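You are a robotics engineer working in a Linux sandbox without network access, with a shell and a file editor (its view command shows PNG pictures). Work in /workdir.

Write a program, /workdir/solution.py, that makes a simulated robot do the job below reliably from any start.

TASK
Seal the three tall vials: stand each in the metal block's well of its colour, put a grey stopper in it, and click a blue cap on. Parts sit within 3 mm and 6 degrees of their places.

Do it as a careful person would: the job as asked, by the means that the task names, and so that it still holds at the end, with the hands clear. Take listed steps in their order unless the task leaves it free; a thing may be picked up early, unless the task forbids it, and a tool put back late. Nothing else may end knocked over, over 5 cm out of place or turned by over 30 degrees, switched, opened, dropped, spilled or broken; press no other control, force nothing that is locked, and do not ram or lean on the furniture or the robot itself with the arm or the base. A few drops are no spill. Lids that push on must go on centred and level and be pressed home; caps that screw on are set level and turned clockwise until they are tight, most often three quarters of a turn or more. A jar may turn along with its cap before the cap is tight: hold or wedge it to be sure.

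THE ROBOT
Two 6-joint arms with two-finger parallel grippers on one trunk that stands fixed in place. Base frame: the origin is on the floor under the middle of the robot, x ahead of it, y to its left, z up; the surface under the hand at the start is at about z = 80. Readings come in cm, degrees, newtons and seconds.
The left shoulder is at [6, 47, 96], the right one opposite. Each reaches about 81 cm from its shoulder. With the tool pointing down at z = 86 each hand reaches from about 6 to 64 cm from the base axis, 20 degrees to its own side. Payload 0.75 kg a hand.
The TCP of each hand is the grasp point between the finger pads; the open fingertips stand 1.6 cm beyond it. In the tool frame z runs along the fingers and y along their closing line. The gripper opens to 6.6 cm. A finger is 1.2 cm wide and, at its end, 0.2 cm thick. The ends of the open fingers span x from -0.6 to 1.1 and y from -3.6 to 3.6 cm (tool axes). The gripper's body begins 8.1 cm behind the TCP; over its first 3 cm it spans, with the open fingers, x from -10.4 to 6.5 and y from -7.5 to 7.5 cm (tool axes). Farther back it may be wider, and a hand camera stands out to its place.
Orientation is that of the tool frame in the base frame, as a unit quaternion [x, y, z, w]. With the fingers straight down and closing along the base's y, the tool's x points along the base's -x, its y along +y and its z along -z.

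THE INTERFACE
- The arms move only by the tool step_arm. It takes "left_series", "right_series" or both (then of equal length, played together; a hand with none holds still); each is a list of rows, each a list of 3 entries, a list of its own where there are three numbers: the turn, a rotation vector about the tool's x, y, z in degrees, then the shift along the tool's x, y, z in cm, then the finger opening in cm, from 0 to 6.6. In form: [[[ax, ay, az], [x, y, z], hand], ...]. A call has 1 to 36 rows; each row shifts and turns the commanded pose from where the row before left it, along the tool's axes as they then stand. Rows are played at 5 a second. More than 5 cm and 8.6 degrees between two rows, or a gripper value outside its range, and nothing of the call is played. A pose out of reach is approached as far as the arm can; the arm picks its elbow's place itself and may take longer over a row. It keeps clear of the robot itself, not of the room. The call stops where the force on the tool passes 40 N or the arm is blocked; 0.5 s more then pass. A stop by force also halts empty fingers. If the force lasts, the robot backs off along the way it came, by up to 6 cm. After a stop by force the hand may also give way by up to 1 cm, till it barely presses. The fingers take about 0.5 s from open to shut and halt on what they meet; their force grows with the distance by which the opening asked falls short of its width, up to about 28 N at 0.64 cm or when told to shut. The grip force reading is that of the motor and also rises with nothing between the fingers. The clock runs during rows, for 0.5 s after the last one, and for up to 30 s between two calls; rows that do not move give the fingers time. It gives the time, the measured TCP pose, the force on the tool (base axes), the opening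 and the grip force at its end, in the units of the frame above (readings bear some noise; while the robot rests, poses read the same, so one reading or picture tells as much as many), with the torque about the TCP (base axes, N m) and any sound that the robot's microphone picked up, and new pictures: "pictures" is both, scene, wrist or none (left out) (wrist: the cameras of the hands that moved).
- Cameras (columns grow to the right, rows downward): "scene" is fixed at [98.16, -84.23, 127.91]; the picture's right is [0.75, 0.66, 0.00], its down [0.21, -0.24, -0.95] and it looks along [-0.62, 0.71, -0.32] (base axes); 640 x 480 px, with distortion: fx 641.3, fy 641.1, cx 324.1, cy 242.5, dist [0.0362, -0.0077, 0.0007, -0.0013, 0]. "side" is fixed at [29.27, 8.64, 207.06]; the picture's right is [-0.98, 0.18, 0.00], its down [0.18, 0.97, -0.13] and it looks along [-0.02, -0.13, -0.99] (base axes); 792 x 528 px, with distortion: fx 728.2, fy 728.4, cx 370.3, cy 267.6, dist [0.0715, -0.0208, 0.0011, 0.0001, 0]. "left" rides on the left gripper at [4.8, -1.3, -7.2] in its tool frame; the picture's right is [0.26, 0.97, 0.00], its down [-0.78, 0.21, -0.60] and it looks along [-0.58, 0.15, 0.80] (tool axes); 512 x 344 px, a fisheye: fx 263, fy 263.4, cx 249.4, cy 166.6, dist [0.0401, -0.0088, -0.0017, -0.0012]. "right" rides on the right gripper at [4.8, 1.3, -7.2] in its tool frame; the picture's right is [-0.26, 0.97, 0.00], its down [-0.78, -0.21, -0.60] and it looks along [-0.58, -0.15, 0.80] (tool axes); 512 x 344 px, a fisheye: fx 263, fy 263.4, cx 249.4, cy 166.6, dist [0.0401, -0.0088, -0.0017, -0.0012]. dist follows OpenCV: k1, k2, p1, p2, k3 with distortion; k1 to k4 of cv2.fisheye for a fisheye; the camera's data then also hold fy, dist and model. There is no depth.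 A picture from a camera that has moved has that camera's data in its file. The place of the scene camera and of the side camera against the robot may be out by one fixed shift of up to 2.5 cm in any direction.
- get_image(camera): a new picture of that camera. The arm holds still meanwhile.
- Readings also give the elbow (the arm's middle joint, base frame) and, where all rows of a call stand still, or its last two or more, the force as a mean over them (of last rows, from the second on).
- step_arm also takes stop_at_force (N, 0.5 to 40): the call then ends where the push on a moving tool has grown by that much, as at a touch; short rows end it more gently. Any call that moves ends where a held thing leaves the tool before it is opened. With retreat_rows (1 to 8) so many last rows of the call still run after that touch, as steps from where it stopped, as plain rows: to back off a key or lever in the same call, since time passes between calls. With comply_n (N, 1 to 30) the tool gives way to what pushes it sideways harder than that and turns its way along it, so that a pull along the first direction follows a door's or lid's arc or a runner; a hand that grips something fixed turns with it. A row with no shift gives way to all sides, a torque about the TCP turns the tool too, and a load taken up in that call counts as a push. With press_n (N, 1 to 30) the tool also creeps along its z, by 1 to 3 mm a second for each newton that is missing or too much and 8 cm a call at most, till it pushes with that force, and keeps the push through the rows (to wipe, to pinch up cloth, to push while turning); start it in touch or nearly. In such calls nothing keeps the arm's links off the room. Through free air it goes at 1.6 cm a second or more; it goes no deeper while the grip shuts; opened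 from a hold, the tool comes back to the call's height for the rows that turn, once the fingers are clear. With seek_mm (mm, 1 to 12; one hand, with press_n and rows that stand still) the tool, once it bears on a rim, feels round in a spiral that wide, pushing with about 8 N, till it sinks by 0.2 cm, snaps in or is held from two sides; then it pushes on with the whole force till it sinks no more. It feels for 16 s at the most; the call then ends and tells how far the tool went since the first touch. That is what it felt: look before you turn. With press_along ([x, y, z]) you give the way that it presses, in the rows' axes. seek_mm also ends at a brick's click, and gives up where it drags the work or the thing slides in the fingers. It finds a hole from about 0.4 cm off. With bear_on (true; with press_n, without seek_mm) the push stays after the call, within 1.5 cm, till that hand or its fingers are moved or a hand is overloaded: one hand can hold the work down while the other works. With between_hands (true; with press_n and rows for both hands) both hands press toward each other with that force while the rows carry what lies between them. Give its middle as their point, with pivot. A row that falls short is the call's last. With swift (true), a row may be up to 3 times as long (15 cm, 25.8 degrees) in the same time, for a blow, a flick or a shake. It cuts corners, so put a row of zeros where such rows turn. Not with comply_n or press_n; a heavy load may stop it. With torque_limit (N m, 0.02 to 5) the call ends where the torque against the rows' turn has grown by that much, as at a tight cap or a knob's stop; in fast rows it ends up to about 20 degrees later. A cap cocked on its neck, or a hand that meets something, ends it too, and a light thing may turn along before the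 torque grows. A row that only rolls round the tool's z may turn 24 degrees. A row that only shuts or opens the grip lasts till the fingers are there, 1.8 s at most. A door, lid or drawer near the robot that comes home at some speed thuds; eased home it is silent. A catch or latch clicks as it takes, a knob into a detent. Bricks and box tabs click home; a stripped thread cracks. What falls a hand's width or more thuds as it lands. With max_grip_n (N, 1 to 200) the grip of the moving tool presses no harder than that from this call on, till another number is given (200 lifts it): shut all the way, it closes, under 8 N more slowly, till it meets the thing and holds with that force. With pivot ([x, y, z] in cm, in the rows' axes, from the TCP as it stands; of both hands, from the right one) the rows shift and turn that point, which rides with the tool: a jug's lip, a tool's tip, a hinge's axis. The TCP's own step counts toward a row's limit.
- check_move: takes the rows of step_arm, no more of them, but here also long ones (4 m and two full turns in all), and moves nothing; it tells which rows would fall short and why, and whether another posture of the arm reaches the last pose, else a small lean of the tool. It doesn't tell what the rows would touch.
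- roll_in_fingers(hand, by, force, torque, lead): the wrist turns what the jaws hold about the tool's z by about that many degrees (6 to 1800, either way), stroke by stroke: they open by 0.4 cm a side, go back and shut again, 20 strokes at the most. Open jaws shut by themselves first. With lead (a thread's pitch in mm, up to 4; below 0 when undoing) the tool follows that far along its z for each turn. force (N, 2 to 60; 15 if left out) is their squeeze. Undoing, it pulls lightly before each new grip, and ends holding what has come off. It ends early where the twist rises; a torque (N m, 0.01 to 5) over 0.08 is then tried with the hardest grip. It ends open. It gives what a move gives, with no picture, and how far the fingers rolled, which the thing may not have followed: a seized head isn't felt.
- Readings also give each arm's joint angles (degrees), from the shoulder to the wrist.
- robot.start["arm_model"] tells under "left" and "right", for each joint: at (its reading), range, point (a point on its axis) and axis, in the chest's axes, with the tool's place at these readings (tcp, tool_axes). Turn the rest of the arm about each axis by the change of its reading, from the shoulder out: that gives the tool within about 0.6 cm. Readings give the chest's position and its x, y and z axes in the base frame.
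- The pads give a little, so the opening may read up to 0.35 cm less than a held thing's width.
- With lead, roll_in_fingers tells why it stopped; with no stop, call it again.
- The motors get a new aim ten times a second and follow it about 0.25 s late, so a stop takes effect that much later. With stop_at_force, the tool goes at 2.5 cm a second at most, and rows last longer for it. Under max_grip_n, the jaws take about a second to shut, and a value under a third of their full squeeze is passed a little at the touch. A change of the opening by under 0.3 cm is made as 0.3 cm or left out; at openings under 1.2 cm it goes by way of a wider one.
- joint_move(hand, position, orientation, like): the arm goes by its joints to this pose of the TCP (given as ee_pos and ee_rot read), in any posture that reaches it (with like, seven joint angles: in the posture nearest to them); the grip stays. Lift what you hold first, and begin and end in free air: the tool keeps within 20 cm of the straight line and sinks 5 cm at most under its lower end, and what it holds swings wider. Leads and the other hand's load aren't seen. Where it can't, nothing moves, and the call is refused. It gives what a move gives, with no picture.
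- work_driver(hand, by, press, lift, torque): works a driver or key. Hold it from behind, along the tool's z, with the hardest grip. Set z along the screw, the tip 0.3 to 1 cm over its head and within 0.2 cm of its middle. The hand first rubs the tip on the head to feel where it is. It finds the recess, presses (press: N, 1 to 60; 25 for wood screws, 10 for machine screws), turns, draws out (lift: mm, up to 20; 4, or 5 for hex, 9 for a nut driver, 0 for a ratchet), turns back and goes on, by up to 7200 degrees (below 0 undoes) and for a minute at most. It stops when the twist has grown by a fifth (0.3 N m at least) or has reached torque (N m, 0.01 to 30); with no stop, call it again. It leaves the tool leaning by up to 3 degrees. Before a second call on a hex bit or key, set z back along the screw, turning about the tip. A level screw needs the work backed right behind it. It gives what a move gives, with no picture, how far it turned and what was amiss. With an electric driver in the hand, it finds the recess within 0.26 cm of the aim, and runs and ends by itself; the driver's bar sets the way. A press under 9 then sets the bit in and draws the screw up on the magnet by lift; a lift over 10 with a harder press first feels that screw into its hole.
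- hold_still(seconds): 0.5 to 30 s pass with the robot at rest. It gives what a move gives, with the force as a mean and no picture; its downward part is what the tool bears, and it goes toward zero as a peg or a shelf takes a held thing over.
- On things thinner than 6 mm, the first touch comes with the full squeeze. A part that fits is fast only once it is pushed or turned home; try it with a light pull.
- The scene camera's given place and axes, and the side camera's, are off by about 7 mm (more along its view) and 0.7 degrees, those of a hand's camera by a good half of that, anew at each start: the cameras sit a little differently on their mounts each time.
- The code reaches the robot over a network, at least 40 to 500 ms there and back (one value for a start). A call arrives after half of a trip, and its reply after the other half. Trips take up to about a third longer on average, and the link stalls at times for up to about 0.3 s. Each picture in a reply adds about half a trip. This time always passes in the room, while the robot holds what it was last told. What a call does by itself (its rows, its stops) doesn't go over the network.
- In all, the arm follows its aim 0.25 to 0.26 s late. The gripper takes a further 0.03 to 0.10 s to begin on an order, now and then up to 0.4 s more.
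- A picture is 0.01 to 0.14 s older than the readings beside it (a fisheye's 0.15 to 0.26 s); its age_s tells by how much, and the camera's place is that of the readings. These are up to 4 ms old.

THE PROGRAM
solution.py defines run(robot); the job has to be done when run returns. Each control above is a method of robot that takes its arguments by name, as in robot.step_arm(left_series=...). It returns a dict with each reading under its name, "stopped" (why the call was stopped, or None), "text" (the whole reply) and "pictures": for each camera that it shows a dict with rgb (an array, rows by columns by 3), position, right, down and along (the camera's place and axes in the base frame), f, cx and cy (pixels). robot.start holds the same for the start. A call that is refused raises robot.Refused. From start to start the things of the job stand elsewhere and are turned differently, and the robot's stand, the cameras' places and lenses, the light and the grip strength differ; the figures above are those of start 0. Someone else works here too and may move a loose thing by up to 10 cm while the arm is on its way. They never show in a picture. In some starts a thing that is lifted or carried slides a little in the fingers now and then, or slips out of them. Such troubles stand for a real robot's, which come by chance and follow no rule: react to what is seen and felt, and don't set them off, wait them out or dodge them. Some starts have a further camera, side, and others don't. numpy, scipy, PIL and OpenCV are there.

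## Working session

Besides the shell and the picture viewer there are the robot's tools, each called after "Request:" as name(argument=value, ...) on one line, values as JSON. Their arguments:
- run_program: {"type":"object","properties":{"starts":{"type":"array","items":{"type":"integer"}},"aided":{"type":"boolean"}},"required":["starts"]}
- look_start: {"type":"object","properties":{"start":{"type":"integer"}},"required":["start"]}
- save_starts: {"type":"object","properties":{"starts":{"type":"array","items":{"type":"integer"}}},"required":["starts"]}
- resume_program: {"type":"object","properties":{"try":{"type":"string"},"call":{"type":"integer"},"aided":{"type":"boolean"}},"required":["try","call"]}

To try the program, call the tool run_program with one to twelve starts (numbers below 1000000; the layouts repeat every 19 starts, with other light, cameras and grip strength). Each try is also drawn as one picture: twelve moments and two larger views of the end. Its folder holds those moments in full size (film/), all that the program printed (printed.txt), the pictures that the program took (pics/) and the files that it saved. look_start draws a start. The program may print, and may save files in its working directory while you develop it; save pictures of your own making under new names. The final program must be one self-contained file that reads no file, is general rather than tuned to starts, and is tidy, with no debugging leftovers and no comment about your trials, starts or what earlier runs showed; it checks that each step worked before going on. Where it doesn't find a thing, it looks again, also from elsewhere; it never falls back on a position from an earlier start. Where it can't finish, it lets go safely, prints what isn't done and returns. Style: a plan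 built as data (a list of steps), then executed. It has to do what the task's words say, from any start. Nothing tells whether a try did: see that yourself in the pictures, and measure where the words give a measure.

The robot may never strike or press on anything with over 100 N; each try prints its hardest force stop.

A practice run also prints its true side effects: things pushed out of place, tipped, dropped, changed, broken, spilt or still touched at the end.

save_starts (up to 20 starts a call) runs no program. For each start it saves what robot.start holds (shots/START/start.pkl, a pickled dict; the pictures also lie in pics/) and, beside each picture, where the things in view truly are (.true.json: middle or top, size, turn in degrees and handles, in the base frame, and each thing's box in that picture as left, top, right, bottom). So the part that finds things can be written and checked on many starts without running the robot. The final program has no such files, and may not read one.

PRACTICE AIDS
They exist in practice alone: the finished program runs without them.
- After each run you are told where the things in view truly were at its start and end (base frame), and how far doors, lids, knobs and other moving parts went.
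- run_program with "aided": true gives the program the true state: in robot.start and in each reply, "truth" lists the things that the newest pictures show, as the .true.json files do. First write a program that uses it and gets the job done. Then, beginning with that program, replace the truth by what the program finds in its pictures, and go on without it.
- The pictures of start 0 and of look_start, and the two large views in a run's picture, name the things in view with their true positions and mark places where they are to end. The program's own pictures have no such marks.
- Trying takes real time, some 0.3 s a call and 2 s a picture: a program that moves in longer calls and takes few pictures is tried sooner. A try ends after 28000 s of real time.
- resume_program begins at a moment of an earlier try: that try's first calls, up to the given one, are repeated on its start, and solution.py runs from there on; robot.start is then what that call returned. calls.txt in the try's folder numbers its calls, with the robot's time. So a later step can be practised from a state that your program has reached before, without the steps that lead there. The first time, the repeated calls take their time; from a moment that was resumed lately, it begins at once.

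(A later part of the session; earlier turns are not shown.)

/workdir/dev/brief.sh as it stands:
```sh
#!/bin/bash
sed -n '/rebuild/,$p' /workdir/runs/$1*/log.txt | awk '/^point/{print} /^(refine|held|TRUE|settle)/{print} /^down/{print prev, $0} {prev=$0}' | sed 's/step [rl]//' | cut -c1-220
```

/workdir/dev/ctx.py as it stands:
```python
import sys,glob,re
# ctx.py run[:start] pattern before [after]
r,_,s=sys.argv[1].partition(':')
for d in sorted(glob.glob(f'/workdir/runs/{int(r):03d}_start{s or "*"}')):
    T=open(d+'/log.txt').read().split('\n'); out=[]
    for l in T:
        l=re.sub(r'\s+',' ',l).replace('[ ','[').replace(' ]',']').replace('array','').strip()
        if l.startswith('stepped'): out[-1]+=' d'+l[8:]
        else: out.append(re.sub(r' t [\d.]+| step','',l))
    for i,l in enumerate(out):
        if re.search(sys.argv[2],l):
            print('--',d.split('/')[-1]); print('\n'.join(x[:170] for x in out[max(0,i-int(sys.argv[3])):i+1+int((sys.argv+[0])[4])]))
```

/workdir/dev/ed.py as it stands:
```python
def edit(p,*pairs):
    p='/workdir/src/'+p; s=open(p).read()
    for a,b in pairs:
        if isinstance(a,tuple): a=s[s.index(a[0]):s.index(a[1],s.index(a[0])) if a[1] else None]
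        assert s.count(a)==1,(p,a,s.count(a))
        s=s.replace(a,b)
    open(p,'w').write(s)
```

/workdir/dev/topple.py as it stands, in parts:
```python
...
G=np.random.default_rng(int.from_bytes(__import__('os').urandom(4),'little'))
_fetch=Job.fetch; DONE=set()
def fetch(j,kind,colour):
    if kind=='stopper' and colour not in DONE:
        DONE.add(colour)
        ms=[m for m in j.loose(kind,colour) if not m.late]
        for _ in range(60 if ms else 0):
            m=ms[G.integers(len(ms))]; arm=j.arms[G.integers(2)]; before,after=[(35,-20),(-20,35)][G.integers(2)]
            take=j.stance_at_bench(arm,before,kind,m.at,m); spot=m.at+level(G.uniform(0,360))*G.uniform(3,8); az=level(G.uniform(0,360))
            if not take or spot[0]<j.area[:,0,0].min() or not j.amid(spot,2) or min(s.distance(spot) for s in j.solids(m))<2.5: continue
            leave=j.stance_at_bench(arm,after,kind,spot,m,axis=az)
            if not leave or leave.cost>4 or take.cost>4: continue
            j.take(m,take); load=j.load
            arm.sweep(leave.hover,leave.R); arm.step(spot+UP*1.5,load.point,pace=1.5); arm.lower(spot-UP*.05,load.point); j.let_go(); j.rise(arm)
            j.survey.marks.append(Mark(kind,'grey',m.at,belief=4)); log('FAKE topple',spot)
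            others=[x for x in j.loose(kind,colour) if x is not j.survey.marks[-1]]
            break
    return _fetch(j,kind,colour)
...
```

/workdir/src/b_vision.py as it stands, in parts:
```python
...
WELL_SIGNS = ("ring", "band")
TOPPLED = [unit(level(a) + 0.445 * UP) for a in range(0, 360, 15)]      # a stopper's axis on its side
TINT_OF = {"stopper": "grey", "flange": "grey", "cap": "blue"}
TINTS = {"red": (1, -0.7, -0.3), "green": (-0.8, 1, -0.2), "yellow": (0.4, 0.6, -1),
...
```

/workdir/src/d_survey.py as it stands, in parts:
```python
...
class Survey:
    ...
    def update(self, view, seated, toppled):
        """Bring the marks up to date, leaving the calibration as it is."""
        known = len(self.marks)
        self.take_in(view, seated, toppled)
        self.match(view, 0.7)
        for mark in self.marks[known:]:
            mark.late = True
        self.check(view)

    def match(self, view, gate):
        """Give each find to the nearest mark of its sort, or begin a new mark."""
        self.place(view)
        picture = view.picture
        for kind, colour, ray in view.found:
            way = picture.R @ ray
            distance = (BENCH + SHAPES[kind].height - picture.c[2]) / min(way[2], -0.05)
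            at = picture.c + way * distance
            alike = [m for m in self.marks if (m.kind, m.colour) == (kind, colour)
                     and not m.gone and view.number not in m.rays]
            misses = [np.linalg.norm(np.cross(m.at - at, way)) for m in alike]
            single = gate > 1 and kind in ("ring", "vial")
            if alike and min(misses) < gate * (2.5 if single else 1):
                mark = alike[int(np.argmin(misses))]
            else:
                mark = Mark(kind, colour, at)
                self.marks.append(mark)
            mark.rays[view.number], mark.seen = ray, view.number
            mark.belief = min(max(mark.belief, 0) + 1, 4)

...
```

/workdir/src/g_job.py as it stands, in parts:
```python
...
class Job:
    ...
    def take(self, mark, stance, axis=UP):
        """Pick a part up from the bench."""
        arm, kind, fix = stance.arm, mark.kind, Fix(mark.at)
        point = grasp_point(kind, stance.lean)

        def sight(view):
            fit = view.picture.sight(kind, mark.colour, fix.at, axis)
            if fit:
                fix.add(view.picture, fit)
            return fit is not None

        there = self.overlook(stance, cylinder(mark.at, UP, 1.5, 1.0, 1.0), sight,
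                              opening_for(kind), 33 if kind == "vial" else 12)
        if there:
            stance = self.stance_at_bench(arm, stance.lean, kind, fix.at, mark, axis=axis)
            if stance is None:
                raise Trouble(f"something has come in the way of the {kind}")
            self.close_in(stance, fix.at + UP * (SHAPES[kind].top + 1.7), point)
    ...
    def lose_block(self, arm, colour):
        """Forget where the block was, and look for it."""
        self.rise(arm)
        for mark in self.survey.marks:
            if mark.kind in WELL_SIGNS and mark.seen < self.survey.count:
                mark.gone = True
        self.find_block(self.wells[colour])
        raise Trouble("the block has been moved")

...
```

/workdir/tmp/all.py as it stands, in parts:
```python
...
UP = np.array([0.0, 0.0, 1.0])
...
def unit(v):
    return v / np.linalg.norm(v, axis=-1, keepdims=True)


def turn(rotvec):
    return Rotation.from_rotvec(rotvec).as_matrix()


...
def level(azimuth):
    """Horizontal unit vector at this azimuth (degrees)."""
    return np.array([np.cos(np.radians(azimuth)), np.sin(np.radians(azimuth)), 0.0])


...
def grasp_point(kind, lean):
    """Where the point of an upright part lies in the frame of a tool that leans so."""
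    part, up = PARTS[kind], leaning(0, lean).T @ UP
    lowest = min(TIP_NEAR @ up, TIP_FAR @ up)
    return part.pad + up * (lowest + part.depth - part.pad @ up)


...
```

Request:
run_program(starts=[1,5,8,11], aided=true)

```text
start 1: the program ran to its end; ended at 1111 s after 555 calls; force stops 0; side effects: none; picture: runs/027_start1/film.png
truly, at the start (base frame, cm): sealing block middle [38.8, -2.2, 81.4], turned 16.0 degrees; wood headspace vial middle [34.5, 19.0, 83.7], turned -135.0 degrees; rubber stopper middle [44.4, 6.3, 80.7], turned 99.0 degrees; cork headspace vial middle [53.5, 17.5, 83.7], turned -123.0 degrees; rubber stopper middle [52.1, 11.9, 80.7], turned -36.0 degrees; resin headspace vial middle [32.0, 9.4, 83.7], turned -149.0 degrees; rubber stopper middle [35.8, -20.9, 80.7], turned -72.0 degrees; snap cap middle [52.3, -25.2, 80.7], turned -91.0 degrees; snap cap middle [51.7, -7.8, 80.7], turned 180.0 degrees; snap cap middle [51.8, -15.6, 80.7], turned -145.0 degrees; stopper holder middle [45.0, -18.0, 80.4], turned -90.0 degrees; vial holder middle [41.5, 20.0, 80.8], turned -90.0 degrees; bench cloth middle [65.8, -25.2, 80.1], its own corners [[55.5, -15.2, 80.1], [55.6, -34.9, 80.1], [75.4, -34.9, 80.1], [75.3, -15.1, 80.1]], 100% lying open
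truly, at the end (base frame, cm): sealing block middle [38.8, -2.2, 81.4], turned 16.0 degrees; wood headspace vial middle [33.6, -3.8, 84.6], turned -112.0 degrees; rubber stopper middle [44.1, -0.8, 88.2], turned 95.0 degrees; cork headspace vial middle [38.8, -2.2, 84.6], turned -125.0 degrees; rubber stopper middle [38.8, -2.2, 88.2], turned -53.0 degrees; resin headspace vial middle [44.1, -0.7, 84.6], turned -146.0 degrees; rubber stopper middle [38.8, -22.0, 80.8], turned -63.0 degrees; snap cap middle [52.3, -25.2, 80.7], turned -91.0 degrees; snap cap middle [44.1, -0.7, 88.5], turned 160.0 degrees; snap cap middle [38.8, -2.2, 88.5], turned -135.0 degrees; vial holder middle [41.5, 20.0, 80.8], turned -90.0 degrees
truly, parts that move: balance power key slides from 0 (shut) to 2 (open) mm: -0 at the start, -0 to -0 on the way, -0 at the end; tare key slides from 0 (shut) to 2 (open) mm: -0 at the start, -0 to -0 on the way, -0 at the end; second drawer slides from 0 (shut) to 445 (open) mm: 0 at the start, 0 to 0 on the way, 0 at the end
the stopper is no longer there
the stopper is no longer there
the stopper is no longer there
the stopper is no longer there
the stopper is no longer there
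there is no room to bring a stopper to the red well
the stopper is no longer there
the stopper is no longer there
not done: the stopper at the red well
not done: the cap at the red well

start 5: the program ran to its end; ended at 875 s after 545 calls; force stops 0; side effects: none; picture: runs/027_start5/film.png
truly, at the start (base frame, cm): sealing block middle [45.8, -3.2, 81.4], turned -105.0 degrees; wood headspace vial middle [44.4, 10.6, 83.7], turned 10.0 degrees; rubber stopper middle [33.4, -2.5, 80.7], turned -87.0 degrees; cork headspace vial middle [31.9, 2.4, 83.7], turned 21.0 degrees; rubber stopper middle [30.7, -11.5, 80.7], turned 146.0 degrees; resin headspace vial middle [38.0, 28.1, 83.7], turned -125.0 degrees; rubber stopper middle [43.8, -22.3, 80.7], turned -10.0 degrees; snap cap middle [29.5, -29.2, 80.7], turned -37.0 degrees; snap cap middle [36.9, 2.5, 80.7], turned -109.0 degrees; snap cap middle [48.7, -17.9, 80.7], turned 167.0 degrees; vial holder middle [36.5, 15.0, 80.8], turned -90.0 degrees; stopper holder middle [40.0, -23.0, 80.4], turned -90.0 degrees; bench cloth middle [60.8, -30.2, 80.1], its own corners [[50.5, -20.2, 80.1], [50.6, -39.9, 80.1], [70.4, -39.9, 80.1], [70.3, -20.1, 80.1]], 100% lying open; bowl of water middle [60.0, 20.0, 82.5], turned -90.0 degrees; sponge middle [74.8, -38.3, 81.6]
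truly, at the end (base frame, cm): sealing block middle [45.8, -3.2, 81.4], turned -105.0 degrees; wood headspace vial middle [47.2, 2.0, 84.6], turned 6.0 degrees; rubber stopper middle [47.2, 2.0, 88.2], turned -125.0 degrees; cork headspace vial middle [45.7, -3.3, 84.6], turned 1.0 degrees; rubber stopper middle [44.3, -8.6, 88.2], turned 3.0 degrees; resin headspace vial middle [44.3, -8.6, 84.6], turned -176.0 degrees; rubber stopper middle [45.7, -3.3, 88.2], turned 35.0 degrees; snap cap middle [44.3, -8.6, 88.5], turned -29.0 degrees; snap cap middle [47.2, 2.0, 88.5], turned -108.0 degrees; snap cap middle [45.7, -3.3, 88.5], turned -179.0 degrees; stopper holder middle [40.0, -23.0, 80.4], turned -90.0 degrees
truly, parts that move: balance power key slides from 0 (shut) to 2 (open) mm: -0 at the start, -0 to -0 on the way, -0 at the end; tare key slides from 0 (shut) to 2 (open) mm: -0 at the start, -0 to -0 on the way, -0 at the end; second drawer slides from 0 (shut) to 445 (open) mm: 0 at the start, 0 to 0 on the way, 0 at the end
the stopper is no longer there
the stopper is no longer there

start 8: the program ran to its end; ended at 824 s after 505 calls; force stops 0; side effects: none; picture: runs/027_start8/film.png
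truly, at the start (base frame, cm): sealing block middle [42.3, 11.4, 81.4], turned 105.0 degrees; wood headspace vial middle [29.6, 7.6, 83.7], turned -14.0 degrees; rubber stopper middle [24.0, -6.9, 80.7], turned 83.0 degrees; cork headspace vial middle [25.5, 19.0, 83.7], turned 159.0 degrees; rubber stopper middle [41.8, 26.1, 80.7], turned 62.0 degrees; resin headspace vial middle [39.2, 35.6, 83.7], turned 51.0 degrees; rubber stopper middle [40.8, -1.0, 80.7], turned 161.0 degrees; snap cap middle [25.3, 14.0, 80.7], turned 150.0 degrees; snap cap middle [34.2, 8.5, 80.7], turned -92.0 degrees; snap cap middle [27.1, -2.5, 80.7], turned -161.0 degrees; stopper holder middle [35.0, -8.0, 80.4], turned -90.0 degrees; vial holder middle [31.5, 30.0, 80.8], turned -90.0 degrees; bowl of water middle [55.0, 35.0, 82.5], turned -90.0 degrees; bench cloth middle [55.8, -15.2, 80.1], its own corners [[45.5, -5.2, 80.1], [45.6, -24.9, 80.1], [65.4, -24.9, 80.1], [65.3, -5.2, 80.1]], 100% lying open; balance power key middle [69.2, 48.2, 86.8], slid to -0.0 (shut 0.0, open 0.2); tare key middle [69.2, 51.0, 86.8], slid to -0.0 (shut 0.0, open 0.2)
truly, at the end (base frame, cm): sealing block middle [42.3, 11.4, 81.4], turned 105.0 degrees; wood headspace vial middle [43.7, 6.2, 84.6], turned -9.0 degrees; rubber stopper middle [42.4, 11.4, 88.2], turned 129.0 degrees; cork headspace vial middle [42.4, 11.5, 84.6], turned 169.0 degrees; rubber stopper middle [40.9, 16.7, 88.2], turned -51.0 degrees; resin headspace vial middle [40.9, 16.7, 84.6], turned 33.0 degrees; rubber stopper middle [43.7, 6.2, 88.2], turned 174.0 degrees; snap cap middle [42.4, 11.5, 88.5], turned 165.0 degrees; snap cap middle [43.7, 6.2, 88.5], turned -117.0 degrees; snap cap middle [40.9, 16.7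, 88.5], turned -163.0 degrees; vial holder middle [31.5, 30.0, 80.8], turned -90.0 degrees
truly, parts that move: balance power key slides from 0 (shut) to 2 (open) mm: -0 at the start, -0 to -0 on the way, -0 at the end; tare key slides from 0 (shut) to 2 (open) mm: -0 at the start, -0 to -0 on the way, -0 at the end
the stopper is no longer there

start 11: the program ran to its end; ended at 919 s after 558 calls; force stops 0; side effects: none; picture: runs/027_start11/film.png
truly, at the start (base frame, cm): sealing block middle [46.2, 16.4, 81.4], turned 99.0 degrees; wood headspace vial middle [26.0, 28.5, 83.7], turned -86.0 degrees; rubber stopper middle [33.4, 8.2, 80.7], turned -93.0 degrees; cork headspace vial middle [33.7, -3.6, 83.7], turned -168.0 degrees; rubber stopper middle [34.3, 15.5, 80.7], turned -8.0 degrees; resin headspace vial middle [43.7, 35.3, 83.7], turned 175.0 degrees; rubber stopper middle [33.7, -14.4, 80.7], turned 55.0 degrees; snap cap middle [41.4, 3.6, 80.7], turned 121.0 degrees; snap cap middle [28.2, -4.0, 80.7], turned -39.0 degrees; snap cap middle [46.4, -7.2, 80.7], turned -154.0 degrees; stopper holder middle [40.0, -8.0, 80.4], turned -90.0 degrees; vial holder middle [36.5, 30.0, 80.8], turned -90.0 degrees; bench cloth middle [60.8, -15.2, 80.1], its own corners [[50.5, -5.2, 80.1], [50.6, -24.9, 80.1], [70.4, -24.9, 80.1], [70.3, -5.1, 80.1]], 100% lying open; bowl of water middle [60.0, 35.0, 82.5], turned -90.0 degrees
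truly, at the end (base frame, cm): sealing block middle [46.2, 16.4, 81.4], turned 99.0 degrees; wood headspace vial middle [47.0, 10.9, 84.6], turned -84.0 degrees; rubber stopper middle [46.2, 16.4, 88.2], turned -79.0 degrees; cork headspace vial middle [46.2, 16.4, 84.6], turned -155.0 degrees; rubber stopper middle [45.4, 21.8, 88.2], turned 87.0 degrees; resin headspace vial middle [45.4, 21.8, 84.6], turned 140.0 degrees; rubber stopper middle [46.9, 10.9, 88.2], turned 66.0 degrees; snap cap middle [46.2, 16.4, 88.5], turned -175.0 degrees; snap cap middle [47.0, 10.9, 88.5], turned -24.0 degrees; snap cap middle [45.4, 21.8, 88.5], turned -144.0 degrees; vial holder middle [36.5, 30.0, 80.8], turned -90.0 degrees
truly, parts that move: top drawer slides from 0 (shut) to 445 (open) mm: 0 at the start, 0 to 0 on the way, 0 at the end; balance power key slides from 0 (shut) to 2 (open) mm: -0 at the start, -0 to -0 on the way, -0 at the end
the stopper is no longer there
the stopper is no longer there
```

```bash
cd /workdir; for s in 1 5 8 11; do echo "-- $s"; awk '/=== bring stopper/{p=1} /=== bring cap/{p=0} p' runs/027_start$s/log.txt | awk '/^#/{n=$1} /FAKE|lie_of|== take|TROUBLE|== set_down|== insert/{print n, $0}' | sed 's/array//g; s/  */ /g' | cut -c1-130; done
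```

```text
-- 1
 == take stopper grey [51.05 11.89 81.17] left lean -20 twist 82 cost 2.5
#197 FAKE topple [52.96 9.45 81.17]
#197 == take stopper grey [43.41 6.29 81.17] left lean 18 twist -22 cost 0.5
#211 == insert yellow
#232 == take stopper grey [ 35.01 -20.85 81.17] right lean 35 twist -42 cost 1.7
#257 FAKE topple [ 38.26 -21.71 81.17]
#257 == take stopper grey [ 35.01 -20.85 81.17] right lean 10 twist 0 cost 0.1
#263 !!! TROUBLE the stopper is no longer there
#263 == take stopper grey [51.05 11.89 81.17] left lean 18 twist 0 cost 0.4
#270 !!! TROUBLE the stopper is no longer there
#276 == lie_of [52.83 9.41 81.17] [0. 0.91 0.41] (([54. , 9.2 , 81.27]), 66)
#276 == take stopper grey [52.83 9.41 80.96] left lean 30 twist -60 cost 1.5
#291 == set_down [32. 12. 81.17]
#314 == lie_of [32.06 11.9 81.17] [0. 0. 1.] (([33.2 , 11.8 , 81.17]), 0)
#314 == take stopper grey [32.06 11.9 81.17] left lean 18 twist 0 cost 0.4
#328 == insert green
#366 == lie_of [ 38.15 -21.25 81.17] [0.79 0.46 0.41] (([ 38.8 , -22. , 81.27]), 66)
#366 == take stopper grey [ 38.15 -21.25 80.96] right lean -14 twist -8 cost 0.5
#373 !!! TROUBLE the stopper is no longer there
#393 == lie_of [ 38.12 -21.36 81.17] [0.79 0.46 0.41] (([ 38.8 , -22. , 81.27]), 66)
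#393 == take stopper grey [ 38.12 -21.36 80.96] right lean -14 twist -8 cost 0.5
#398 !!! TROUBLE the stopper is no longer there
#416 == lie_of [ 38.16 -21.7 81.17] [0.79 0.46 0.41] (([ 38.8 , -22. , 81.27]), 66)
#416 == take stopper grey [ 38.16 -21.7 80.96] right lean -14 twist -7 cost 0.5
#423 !!! TROUBLE the stopper is no longer there
#425 !!! TROUBLE there is no room to bring a stopper to the red well
#441 == lie_of [ 38.2 -21.7 81.17] [0.79 0.46 0.41] (([ 38.8 , -22. , 81.27]), 66)
#441 == take stopper grey [ 38.2 -21.7 80.96] right lean -14 twist -7 cost 0.6
#448 !!! TROUBLE the stopper is no longer there
#466 == lie_of [ 38.18 -21.69 81.17] [0.79 0.46 0.41] (([ 38.8 , -22. , 81.27]), 66)
#466 == take stopper grey [ 38.18 -21.69 80.96] right lean -14 twist -7 cost 0.5
#473 !!! TROUBLE the stopper is no longer there
-- 5
 == take stopper grey [ 31.16 -11.6 81.17] right lean 35 twist -27 cost 1.6
#235 FAKE topple [ 32.35 -18.27 81.17]
#235 == take stopper grey [33.85 -2.58 81.17] left lean 18 twist 22 cost 0.5
#250 == insert red
#270 == take stopper grey [ 31.16 -11.6 81.17] right lean 35 twist -27 cost 1.6
#277 !!! TROUBLE the stopper is no longer there
#283 == lie_of [ 32.27 -18.33 81.17] [-0.79 -0.46 0.41] (([ 32.2 , -18.1 , 81.27]), 66)
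#283 == take stopper grey [ 32.27 -18.33 80.96] right lean 22 twist -22 cost 0.7
#298 == set_down [ 32. -10. 81.17]
#321 == lie_of [32.06 -9.94 81.17] [0. 0. 1.] (([31.6 , -9.5 , 81.17]), 0)
#321 == take stopper grey [32.06 -9.94 81.17] right lean 18 twist 0 cost 0.4
#326 !!! TROUBLE the stopper is no longer there
#328 == take stopper grey [ 44.24 -22.49 81.17] right lean 18 twist -34 cost 2.0
#342 == insert green
#378 == lie_of [36.83 -4.62 81.17] [0. 0. 1.] (([36.4 , -4.4 , 81.17]), 0)
#378 == take stopper grey [36.83 -4.62 81.17] right lean 10 twist -32 cost 0.3
#392 == insert yellow
-- 8
 == take stopper grey [41.72 25.82 81.17] left lean 35 twist -41 cost 1.7
#199 FAKE topple [41.41 32.87 81.17]
#199 == take stopper grey [40.66 -1.38 81.17] right lean 30 twist -24 cost 1.6
#215 == insert red
#250 == take stopper grey [41.72 25.82 81.17] left lean -20 twist 34 cost 0.7
#257 !!! TROUBLE the stopper is no longer there
#257 == take stopper grey [23.86 -7.28 81.17] left lean 10 twist -21 cost 0.2
#272 == insert green
#315 == lie_of [41.06 32.36 81.17] [-0.79 -0.46 0.41] (([41.8 , 33.1 , 81.27]), 66)
#315 == take stopper grey [41.06 32.36 80.96] left lean 22 twist 63 cost 1.0
#329 == set_down [24. 4. 81.17]
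#349 == lie_of [24. 4.01 81.17] [0. 0. 1.] (([24.4 , 4.2 , 81.17]), 0)
#349 == take stopper grey [24. 4.01 81.17] left lean 0 twist 0 cost 0.0
#363 == insert yellow
-- 11
 == take stopper grey [34.53 15.09 81.17] left lean 35 twist 27 cost 1.6
#203 FAKE topple [33.04 18.49 81.17]
#203 == take stopper grey [34.53 15.09 81.17] left lean 10 twist 0 cost 0.1
#209 !!! TROUBLE the stopper is no longer there
#209 == take stopper grey [ 33.54 -14.75 81.17] left lean 30 twist 0 cost 2.0
#223 == insert red
#247 == take stopper grey [33.53 7.78 81.17] left lean 35 twist -26 cost 1.6
#272 FAKE topple [28.46 11.41 81.17]
#272 == take stopper grey [33.53 7.78 81.17] left lean 0 twist 0 cost 0.0
#278 !!! TROUBLE the stopper is no longer there
#294 == lie_of [28.27 11.16 81.17] [ 0.65 -0.65 0.41] (([27.9 , 11.8 , 81.27]), 66)
#294 == take stopper grey [28.27 11.16 80.96] left lean -14 twist 12 cost 0.3
#308 == set_down [28. 4. 81.17]
#331 == lie_of [28.03 3.86 81.17] [0. 0. 1.] (([27.8 , 4.4 , 81.17]), 0)
#331 == take stopper grey [28.03 3.86 81.17] left lean 0 twist 0 cost 0.0
#346 == insert green
#371 == lie_of [33.14 18.06 81.17] [-0.65 -0.65 0.41] (([33.2 , 18.8 , 81.27]), 66)
#371 == take stopper grey [33.14 18.06 80.96] left lean 22 twist 103 cost 1.7
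#385 == set_down [28. 10. 81.17]
#406 == lie_of [27.94 10.02 81.17] [0. 0. 1.] (([27.9 , 10.2 , 81.17]), 0)
#406 == take stopper grey [27.94 10.02 81.17] left lean 0 twist 0 cost 0.0
#420 == insert yellow
```

```bash
cd /workdir; python3 dev/ctx.py 27:1 "TROUBLE the stopper is no" 9 0 | sed -n '20,62p' | cut -c1-150; cd dev; python3 zoomfit.py stopper 27:1 362 364 366 368 371 373 395 398 2>&1 | tail -9
```

```text
#269 l 5 [46.62, 3.05, 94.32] F [-9.3, 10.9, -2.3] w 3.42 0.1
#270 l 2 P [46.7, 3.03, 94.31] F [-9.8, 12.5, -2.4] w 3.42 0.1
!!! TROUBLE the stopper is no longer there
-- 027_start1
#367 r 3 [38.15, -17.66, 94.12] F [-9.0, -6.7, -1.0] w 3.39 0.0
#368 r 2 P [38.19, -17.64, 94.13] F [-5.3, -2.7, -1.3] w 3.39 0.0
fix stopper [38.3 -21.71 80.97] fit-fix [-0.03 0.03 0.18] 0.91 0.91 0.42 fix-true (([-0.5 , 0.29, -0.3]), 66)
#369 r 2 [39.36, -20.86, 93.45] F [9.3, 7.3, -0.9] w 3.39 0.0
#370 r 8 [39.46, -20.95, 84.05] F [0.1, 0.8, 3.1] w 3.39 0.1 d[0.06 0.18 -0.02]
#371 r 2 P [39.43, -20.95, 83.97] F [0.5, 1.3, 3.2] w 3.39 0.1
fix stopper [38.3 -21.71 80.99] fit-fix [-0.01 -0. 0.04] 0.57 0.57 0.47 fix-true (([-0.5 , 0.29, -0.28]), 66)
#372 r 2 [39.41, -21.17, 83.11] F [0.8, 1.5, 2.8] w 3.39 0.0 d[0. -0.03 -0.08]
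#373 r 2 P [39.4, -21.22, 83.01] F [1.3, 1.7, 2.5] w 3.39 0.1
!!! TROUBLE the stopper is no longer there
-- 027_start1
== lie_of [38.12 -21.36 81.17] [0.79 0.46 0.41] (([38.8 , -22. , 81.27]), 66)
== take stopper grey [38.12 -21.36 80.96] right lean -14 twist -8 cost 0.5
= overlook right lean -14 twist -8 cost 0.5
#394 r 3 [38.13, -17.9, 94.07] F [-8.4, -6.6, -1.3] w 3.39 0.1
#395 r 2 P [38.13, -17.89, 94.09] F [-7.7, -6.1, -0.5] w 3.39 0.0
fix stopper [38.31 -21.73 80.97] fit-fix [-0.04 0.04 0.22] 0.91 0.91 0.44 fix-true (([-0.49, 0.27, -0.3]), 66)
#396 r 2 [39.34, -20.83, 93.35] F [9.3, 5.6, -0.8] w 3.39 0.0
#397 r 8 [39.41, -21.02, 84.09] F [1.1, 1.4, 3.1] w 3.39 0.1 d[0.01 0.13 0.01]
#398 r 2 P [39.41, -21.04, 84.05] F [-0.2, 0.4, 2.9] w 3.39 0.0
!!! TROUBLE the stopper is no longer there
-- 027_start1
#417 r 3 [38.12, -18.2, 94.08] F [-8.5, -5.4, -1.3] w 3.39 0.0
#418 r 2 P [38.14, -18.18, 94.11] F [-7.8, -6.0, -0.9] w 3.39 0.0
fix stopper [38.29 -21.74 80.97] fit-fix [-0.04 0.03 0.23] 0.91 0.91 0.46 fix-true (([-0.51, 0.26, -0.3]), 66)
#419 r 2 [39.31, -21.0, 93.32] F [9.6, 6.8, -0.2] w 3.39 0.1
#420 r 8 [39.38, -20.92, 84.08] F [1.1, 1.7, 3.2] w 3.39 0.1 d[-0.01 0.24 0.01]
#421 r 2 P [39.36, -21.01, 83.94] F [1.5, 1.2, 2.5] w 3.39 0.0
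fix stopper [38.31 -21.68 81.01] fit-fix [-0. 0.01 0.04] 0.55 0.55 0.50 fix-true (([-0.49, 0.32, -0.26]), 66)
#422 r 2 [39.38, -21.0, 83.32] F [0.5, -0.1, 3.0] w 3.39 0.1 d[-0.02 0.1 0.11]
#423 r 2 P [39.37, -21.01, 83.29] F [0.4, 0.8, 3.1] w 3.39 0.1
!!! TROUBLE the stopper is no longer there
-- 027_start1
#442 r 3 [38.16, -18.16, 94.08] F [-6.9, -6.5, -1.7] w 3.39 0.2
#443 r 2 P [38.16, -18.13, 94.1] F [-7.3, -5.4, -2.0] w 3.39 0.1
fix stopper [38.29 -21.74 80.97] fit-fix [-0.02 0.02 0.13] 0.94 0.94 0.43 fix-true (([-0.51, 0.26, -0.3]), 66)
#444 r 2 [39.19, -20.89, 93.34] F [9.3, 6.7, 0.1] w 3.39 0.0
#445 r 8 [39.43, -20.99, 84.09] F [0.2, 1.6, 3.2] w 3.39 0.1 d[0.05 0.17 0.02]
#446 r 2 P [39.41, -21.05, 84.03] F [-0.1, 0.3, 3.5] w 3.39 0.1
366 None
366 None
366 None
368 [ 0.13 -0.43  0.19]
371 [-0.01 -0.    0.07]
373 [ 0.01  0.02 -0.09]
395 [ 0.15 -0.33  0.24]
398 [-0.01  0.    0.15]
```

View /workdir/tmp/a.png

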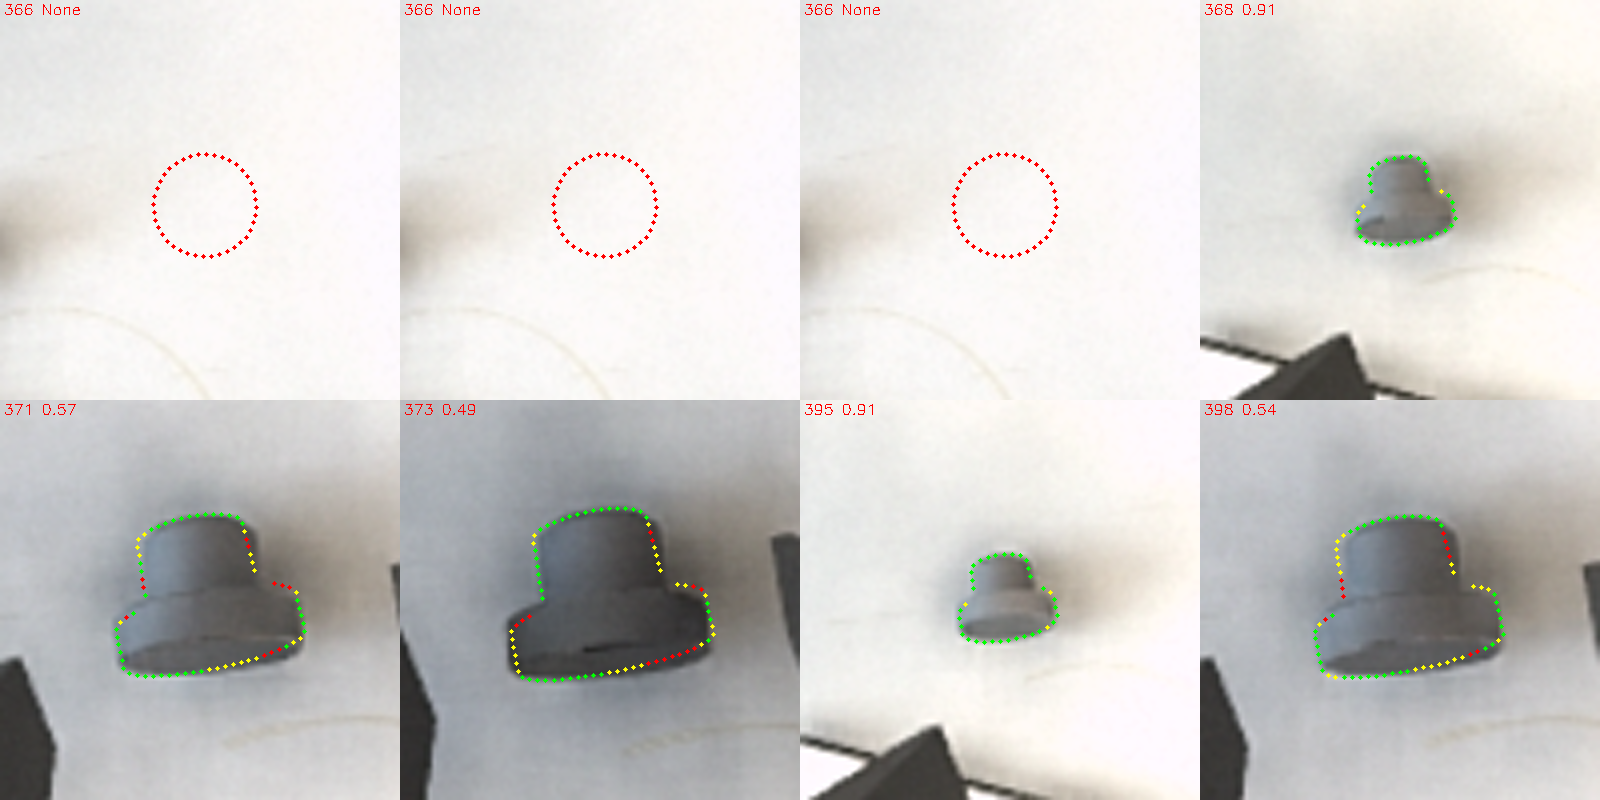

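```bash
cd /workdir/dev; python3 - <<'E'
from ed import edit
edit('g_job.py',
('''        point = grasp_point(kind, stance.lean)

        def sight(view):
            fit = view.picture.sight(kind, mark.colour, fix.at, axis)
''','''        point = grasp_point(kind, stance.lean)
        axes = [UP] if axis is UP else turn(np.outer(np.radians(range(-12, 13, 4)), UP)) @ axis

        def sight(view):
            fits = [view.picture.sight(kind, mark.colour, fix.at, x) for x in axes]
            fit = max(filter(None, fits), key=lambda fit: fit.agreement, default=None)
'''),
('''            if mark.kind in WELL_SIGNS and mark.seen < self.survey.count:
                mark.gone = True
''','''            mark.gone |= mark.kind in WELL_SIGNS
'''))
edit('d_survey.py',('self.match(view, 0.7)','self.match(view, 1.3)'),('single = gate > 1 and','single = gate > 2 and'))
edit('b_vision.py',('''TOPPLED = [unit(level(a) + 0.445 * UP) for a in range(0, 360, 15)]      # a stopper's axis on its side
''','''TOPPLED = [unit(level(a) + 0.445 * UP) for a in range(0, 360, 15)]  # axes of a stopper on its side
'''))
E
sed -i 's/ms=\[m for m in j.loose(kind,colour) if not m.late\]/ms=[m for m in j.loose(kind,colour) if not m.late and m.rays]/; s/^_fetch=Job.fetch; DONE=set()/_fetch=Job.fetch; DONE=set()/' topple.py; cd ..; dev/mk.sh dev/trace.py dev/topple.py
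```

```text
1727 solution.py
```

Request:
run_program(starts=[1,6,9,12,14,17], aided=true)

```text
start 1: the program ran to its end; ended at 1134 s after 590 calls; force stops 0; side effects: none; picture: runs/028_start1/film.png
truly, at the start (base frame, cm): sealing block middle [38.8, -2.2, 81.4], turned 16.0 degrees; wood headspace vial middle [34.5, 19.0, 83.7], turned -135.0 degrees; rubber stopper middle [44.4, 6.3, 80.7], turned 99.0 degrees; cork headspace vial middle [53.5, 17.5, 83.7], turned -123.0 degrees; rubber stopper middle [52.1, 11.9, 80.7], turned -36.0 degrees; resin headspace vial middle [32.0, 9.4, 83.7], turned -149.0 degrees; rubber stopper middle [35.8, -20.9, 80.7], turned -72.0 degrees; snap cap middle [52.3, -25.2, 80.7], turned -91.0 degrees; snap cap middle [51.7, -7.8, 80.7], turned 180.0 degrees; snap cap middle [51.8, -15.6, 80.7], turned -145.0 degrees; stopper holder middle [45.0, -18.0, 80.4], turned -90.0 degrees; vial holder middle [41.5, 20.0, 80.8], turned -90.0 degrees; bench cloth middle [65.8, -25.2, 80.1], its own corners [[55.5, -15.2, 80.1], [55.6, -34.9, 80.1], [75.4, -34.9, 80.1], [75.3, -15.1, 80.1]], 100% lying open
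truly, at the end (base frame, cm): sealing block middle [38.8, -2.2, 81.4], turned 16.0 degrees; wood headspace vial middle [33.5, -3.8, 84.6], turned -111.0 degrees; rubber stopper middle [44.1, -0.7, 88.2], turned 84.0 degrees; cork headspace vial middle [38.8, -2.2, 84.6], turned -120.0 degrees; rubber stopper middle [33.5, -3.7, 88.2], turned 178.0 degrees; resin headspace vial middle [44.1, -0.7, 84.6], turned -145.0 degrees; rubber stopper middle [38.8, -2.2, 88.2], turned 60.0 degrees; snap cap middle [33.5, -3.8, 88.5], turned -68.0 degrees; snap cap middle [44.1, -0.7, 88.5], turned 160.0 degrees; snap cap middle [38.8, -2.2, 88.5], turned -135.0 degrees; vial holder middle [41.5, 20.0, 80.8], turned -90.0 degrees
truly, parts that move: balance power key slides from 0 (shut) to 2 (open) mm: -0 at the start, -0 to -0 on the way, -0 at the end; tare key slides from 0 (shut) to 2 (open) mm: -0 at the start, -0 to -0 on the way, -0 at the end; second drawer slides from 0 (shut) to 445 (open) mm: 0 at the start, 0 to 0 on the way, 0 at the end
the stopper is no longer there
the stopper is no longer there
the stopper is no longer there

start 6: the program ran to its end; ended at 818 s after 552 calls; force stops 0; side effects: none; picture: runs/028_start6/film.png
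truly, at the start (base frame, cm): sealing block middle [40.5, 18.3, 81.4], turned -84.0 degrees; wood headspace vial middle [22.4, 27.7, 83.7], turned -64.0 degrees; rubber stopper middle [28.2, 21.2, 80.7], turned -170.0 degrees; cork headspace vial middle [38.6, 39.3, 83.7], turned 7.0 degrees; rubber stopper middle [28.6, -5.0, 80.7], turned 132.0 degrees; resin headspace vial middle [38.3, 31.5, 83.7], turned -31.0 degrees; rubber stopper middle [28.5, 4.1, 80.7], turned 105.0 degrees; snap cap middle [41.5, 5.6, 80.7], turned -40.0 degrees; snap cap middle [42.5, -6.5, 80.7], turned 5.0 degrees; snap cap middle [25.0, 8.8, 80.7], turned 70.0 degrees; stopper holder middle [35.0, -3.0, 80.4], turned -90.0 degrees; bench cloth middle [55.8, -10.2, 80.1], its own corners [[45.5, -0.2, 80.1], [45.6, -19.9, 80.1], [65.4, -19.9, 80.1], [65.3, -0.1, 80.1]], 100% lying open; vial holder middle [31.5, 35.0, 80.8], turned -90.0 degrees; bowl of water middle [55.0, 40.0, 82.5], turned -90.0 degrees; sponge middle [69.8, -18.3, 81.6]
truly, at the end (base frame, cm): sealing block middle [40.5, 18.3, 81.4], turned -84.0 degrees; wood headspace vial middle [39.9, 23.8, 84.6], turned -69.0 degrees; rubber stopper middle [40.0, 23.8, 88.2], turned -169.0 degrees; cork headspace vial middle [40.5, 18.3, 84.6], turned -28.0 degrees; rubber stopper middle [40.5, 18.3, 88.2], turned -148.0 degrees; resin headspace vial middle [41.2, 12.8, 84.6], turned -51.0 degrees; rubber stopper middle [41.2, 12.9, 88.2], turned 101.0 degrees; snap cap middle [40.5, 18.3, 88.5], turned -51.0 degrees; snap cap middle [39.9, 23.8, 88.5], turned 17.0 degrees; snap cap middle [41.2, 12.8, 88.5], turned 80.0 degrees; vial holder middle [31.5, 35.0, 80.8], turned -90.0 degrees; bowl of water middle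 [55.0, 40.0, 82.5], turned -90.0 degrees
truly, parts that move: balance power key slides from 0 (shut) to 2 (open) mm: -0 at the start, -0 to -0 on the way, -0 at the end; tare key slides from 0 (shut) to 2 (open) mm: -0 at the start, -0 to -0 on the way, -0 at the end; third drawer slides from 0 (shut) to 445 (open) mm: 0 at the start, 0 to 0 on the way, 0 at the end
the stopper is no longer there

start 9: the program ran to its end; ended at 1002 s after 560 calls; force stops 0; side effects: none; picture: runs/028_start9/film.png
truly, at the start (base frame, cm): sealing block middle [37.0, 5.9, 81.4], turned -91.0 degrees; wood headspace vial middle [39.2, 24.3, 83.7], turned 44.0 degrees; rubber stopper middle [28.8, -8.3, 80.7], turned -144.0 degrees; cork headspace vial middle [48.0, 19.2, 83.7], turned -121.0 degrees; rubber stopper middle [47.3, -22.0, 80.7], turned -34.0 degrees; resin headspace vial middle [48.4, 27.8, 83.7], turned 32.0 degrees; rubber stopper middle [48.5, -16.8, 80.7], turned -161.0 degrees; snap cap middle [29.7, 1.1, 80.7], turned 12.0 degrees; snap cap middle [29.9, -16.2, 80.7], turned -142.0 degrees; snap cap middle [44.6, 0.7, 80.7], turned -77.0 degrees; stopper holder middle [40.0, -13.0, 80.4], turned -90.0 degrees; vial holder middle [35.3, 25.0, 80.8], turned -102.0 degrees; bench cloth middle [60.8, -20.2, 80.1], its own corners [[50.5, -10.2, 80.1], [50.6, -29.9, 80.1], [70.4, -29.9, 80.1], [70.3, -10.2, 80.1]], 100% lying open
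truly, at the end (base frame, cm): sealing block middle [37.0, 5.9, 81.4], turned -91.0 degrees; wood headspace vial middle [37.0, 11.4, 84.6], turned 23.0 degrees; rubber stopper middle [37.0, 11.4, 88.2], turned 96.0 degrees; cork headspace vial middle [37.0, 5.9, 84.6], turned -151.0 degrees; rubber stopper middle [36.9, 0.3, 88.2], turned -9.0 degrees; resin headspace vial middle [36.9, 0.3, 84.6], turned -1.0 degrees; rubber stopper middle [37.0, 5.9, 88.2], turned -157.0 degrees; snap cap middle [37.0, 5.9, 88.5], turned -40.0 degrees; snap cap middle [36.9, 0.3, 88.5], turned -137.0 degrees; snap cap middle [37.0, 11.4, 88.5], turned -6.0 degrees; vial holder middle [35.0, 25.1, 80.8], turned -101.0 degrees
truly, parts that move: balance power key slides from 0 (shut) to 2 (open) mm: -0 at the start, -0 to -0 on the way, -0 at the end; tare key slides from 0 (shut) to 2 (open) mm: -0 at the start, -0 to -0 on the way, -0 at the end; second drawer slides from 0 (shut) to 445 (open) mm: 0 at the start, 0 to 0 on the way, 0 at the end
the stopper is no longer there
the stopper is no longer there

start 12: the program ran to its end; ended at 964 s after 616 calls; force stops 0; side effects: none; picture: runs/028_start12/film.png
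truly, at the start (base frame, cm): sealing block middle [48.6, 1.7, 81.4], turned 76.0 degrees; wood headspace vial middle [32.9, -6.2, 83.7], turned 55.0 degrees; rubber stopper middle [27.3, -4.4, 80.7], turned -171.0 degrees; cork headspace vial middle [33.1, -0.2, 83.7], turned -167.0 degrees; rubber stopper middle [33.5, -20.9, 80.7], turned 112.0 degrees; resin headspace vial middle [42.9, 15.4, 83.7], turned 115.0 degrees; rubber stopper middle [28.1, -12.5, 80.7], turned -3.0 degrees; snap cap middle [38.6, 1.6, 80.7], turned 51.0 degrees; snap cap middle [35.7, 6.7, 80.7], turned 158.0 degrees; snap cap middle [47.6, -25.6, 80.7], turned 135.0 degrees; vial holder middle [36.5, 20.0, 80.8], turned -90.0 degrees; stopper holder middle [40.0, -18.0, 80.4], turned -90.0 degrees; bowl of water middle [60.0, 25.0, 82.5], turned -90.0 degrees
truly, at the end (base frame, cm): sealing block middle [48.6, 1.7, 81.4], turned 76.0 degrees; wood headspace vial middle [47.1, -3.7, 84.6], turned 45.0 degrees; rubber stopper middle [49.8, 7.1, 88.2], turned -41.0 degrees; cork headspace vial middle [48.6, 1.7, 84.6], turned -149.0 degrees; rubber stopper middle [47.1, -3.7, 88.2], turned 102.0 degrees; resin headspace vial middle [49.8, 7.0, 84.6], turned 114.0 degrees; rubber stopper middle [48.6, 1.7, 88.2], turned -15.0 degrees; snap cap middle [48.6, 1.7, 88.5], turned 20.0 degrees; snap cap middle [49.8, 7.0, 88.5], turned 160.0 degrees; snap cap middle [47.1, -3.7, 88.5], turned 151.0 degrees; vial holder middle [36.5, 20.0, 80.8], turned -90.0 degrees
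truly, parts that move: balance power key slides from 0 (shut) to 2 (open) mm: -0 at the start, -0 to -0 on the way, -0 at the end; tare key slides from 0 (shut) to 2 (open) mm: -0 at the start, -0 to -0 on the way, -0 at the end; second drawer slides from 0 (shut) to 445 (open) mm: 0 at the start, 0 to 0 on the way, 0 at the end; top drawer slides from 0 (shut) to 445 (open) mm: 0 at the start, 0 to 0 on the way, 0 at the end; third drawer slides from 0 (shut) to 445 (open) mm: 0 at the start, 0 to 0 on the way, 0 at the end
the stopper is no longer there
the stopper is no longer there

start 14: the program ran to its end; ended at 971 s after 628 calls; force stops 0; side effects: none; picture: runs/028_start14/film.png
truly, at the start (base frame, cm): sealing block middle [48.9, -0.9, 81.4], turned -102.0 degrees; wood headspace vial middle [48.1, 19.1, 83.7], turned -32.0 degrees; rubber stopper middle [29.5, 1.9, 80.7], turned -127.0 degrees; cork headspace vial middle [34.1, 4.3, 83.7], turned 124.0 degrees; rubber stopper middle [25.6, -16.4, 80.7], turned -50.0 degrees; resin headspace vial middle [47.6, 29.8, 83.7], turned -133.0 degrees; rubber stopper middle [30.8, -11.0, 80.7], turned 43.0 degrees; snap cap middle [26.8, 8.0, 80.7], turned -102.0 degrees; snap cap middle [36.3, -5.4, 80.7], turned 175.0 degrees; snap cap middle [47.5, -23.9, 80.7], turned -15.0 degrees; stopper holder middle [40.0, -18.0, 80.4], turned -90.0 degrees; vial holder middle [36.5, 20.0, 80.8], turned -90.0 degrees; bench cloth middle [60.8, -25.2, 80.1], its own corners [[50.5, -15.2, 80.1], [50.6, -34.9, 80.1], [70.4, -34.9, 80.1], [70.3, -15.2, 80.1]], 100% lying open; bowl of water middle [60.0, 25.0, 82.5], turned -90.0 degrees; sponge middle [74.7, -33.3, 81.6]
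truly, at the end (base frame, cm): sealing block middle [48.9, -0.9, 81.4], turned -102.0 degrees; wood headspace vial middle [50.0, 4.6, 84.6], turned -47.0 degrees; rubber stopper middle [50.0, 4.5, 88.2], turned -113.0 degrees; cork headspace vial middle [48.9, -0.9, 84.6], turned 108.0 degrees; rubber stopper middle [47.7, -6.3, 88.2], turned 146.0 degrees; resin headspace vial middle [47.7, -6.3, 84.6], turned 160.0 degrees; rubber stopper middle [48.9, -0.9, 88.2], turned 46.0 degrees; snap cap middle [48.9, -0.9, 88.5], turned -113.0 degrees; snap cap middle [50.0, 4.6, 88.5], turned 180.0 degrees; snap cap middle [47.7, -6.3, 88.5], turned 0.0 degrees; vial holder middle [36.5, 20.0, 80.8], turned -90.0 degrees; stopper holder middle [40.0, -18.0, 80.4], turned -90.0 degrees
truly, parts that move: balance power key slides from 0 (shut) to 2 (open) mm: -0 at the start, -0 to -0 on the way, -0 at the end; tare key slides from 0 (shut) to 2 (open) mm: -0 at the start, -0 to -0 on the way, -0 at the end; right glass door slides from 0 (shut) to 150 (open) mm: 0 at the start, 0 to 0 on the way, 0 at the end; second drawer slides from 0 (shut) to 445 (open) mm: 0 at the start, 0 to 0 on the way, 0 at the end; top drawer slides from 0 (shut) to 445 (open) mm: 0 at the start, 0 to 0 on the way, 0 at the end
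the stopper is no longer there
the stopper is no longer there

start 17: the program ran to its end; ended at 912 s after 599 calls; force stops 0; side effects: none; picture: runs/028_start17/film.png
truly, at the start (base frame, cm): sealing block middle [43.3, 3.2, 81.4], turned 177.0 degrees; wood headspace vial middle [26.7, -0.8, 83.7], turned 40.0 degrees; rubber stopper middle [39.9, -22.6, 80.7], turned 59.0 degrees; cork headspace vial middle [23.5, 23.4, 83.7], turned 54.0 degrees; rubber stopper middle [26.6, -7.0, 80.7], turned -75.0 degrees; resin headspace vial middle [26.3, 11.3, 83.7], turned 142.0 degrees; rubber stopper middle [41.4, -17.5, 80.7], turned -8.0 degrees; snap cap middle [36.6, 9.8, 80.7], turned 108.0 degrees; snap cap middle [29.0, -11.8, 80.7], turned -106.0 degrees; snap cap middle [26.2, -20.6, 80.7], turned -67.0 degrees; vial holder middle [31.5, 25.0, 80.8], turned -90.0 degrees; stopper holder middle [35.0, -13.0, 80.4], turned -90.0 degrees; bench cloth middle [55.8, -20.2, 80.1], its own corners [[45.5, -10.2, 80.1], [45.6, -29.9, 80.1], [65.4, -29.9, 80.1], [65.3, -10.1, 80.1]], 100% lying open; bowl of water middle [55.0, 30.0, 82.5], turned -90.0 degrees; sponge middle [69.8, -28.3, 81.6]
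truly, at the end (base frame, cm): sealing block middle [43.3, 3.2, 81.4], turned 177.0 degrees; wood headspace vial middle [48.8, 3.0, 84.6], turned 61.0 degrees; rubber stopper middle [37.8, 3.3, 88.2], turned 151.0 degrees; cork headspace vial middle [43.3, 3.2, 84.6], turned 68.0 degrees; rubber stopper middle [48.8, 3.0, 88.2], turned -44.0 degrees; resin headspace vial middle [37.8, 3.3, 84.6], turned 172.0 degrees; rubber stopper middle [43.3, 3.2, 88.2], turned -19.0 degrees; snap cap middle [43.3, 3.2, 88.5], turned 175.0 degrees; snap cap middle [48.8, 3.0, 88.5], turned -113.0 degrees; snap cap middle [37.8, 3.3, 88.5], turned -83.0 degrees; vial holder middle [31.5, 25.0, 80.8], turned -90.0 degrees
truly, parts that move: balance power key slides from 0 (shut) to 2 (open) mm: -0 at the start, -0 to -0 on the way, -0 at the end; tare key slides from 0 (shut) to 2 (open) mm: -0 at the start, -0 to -0 on the way, -0 at the end
the stopper is no longer there
the stopper is no longer there
the stopper is no longer there
the stopper is no longer there
```

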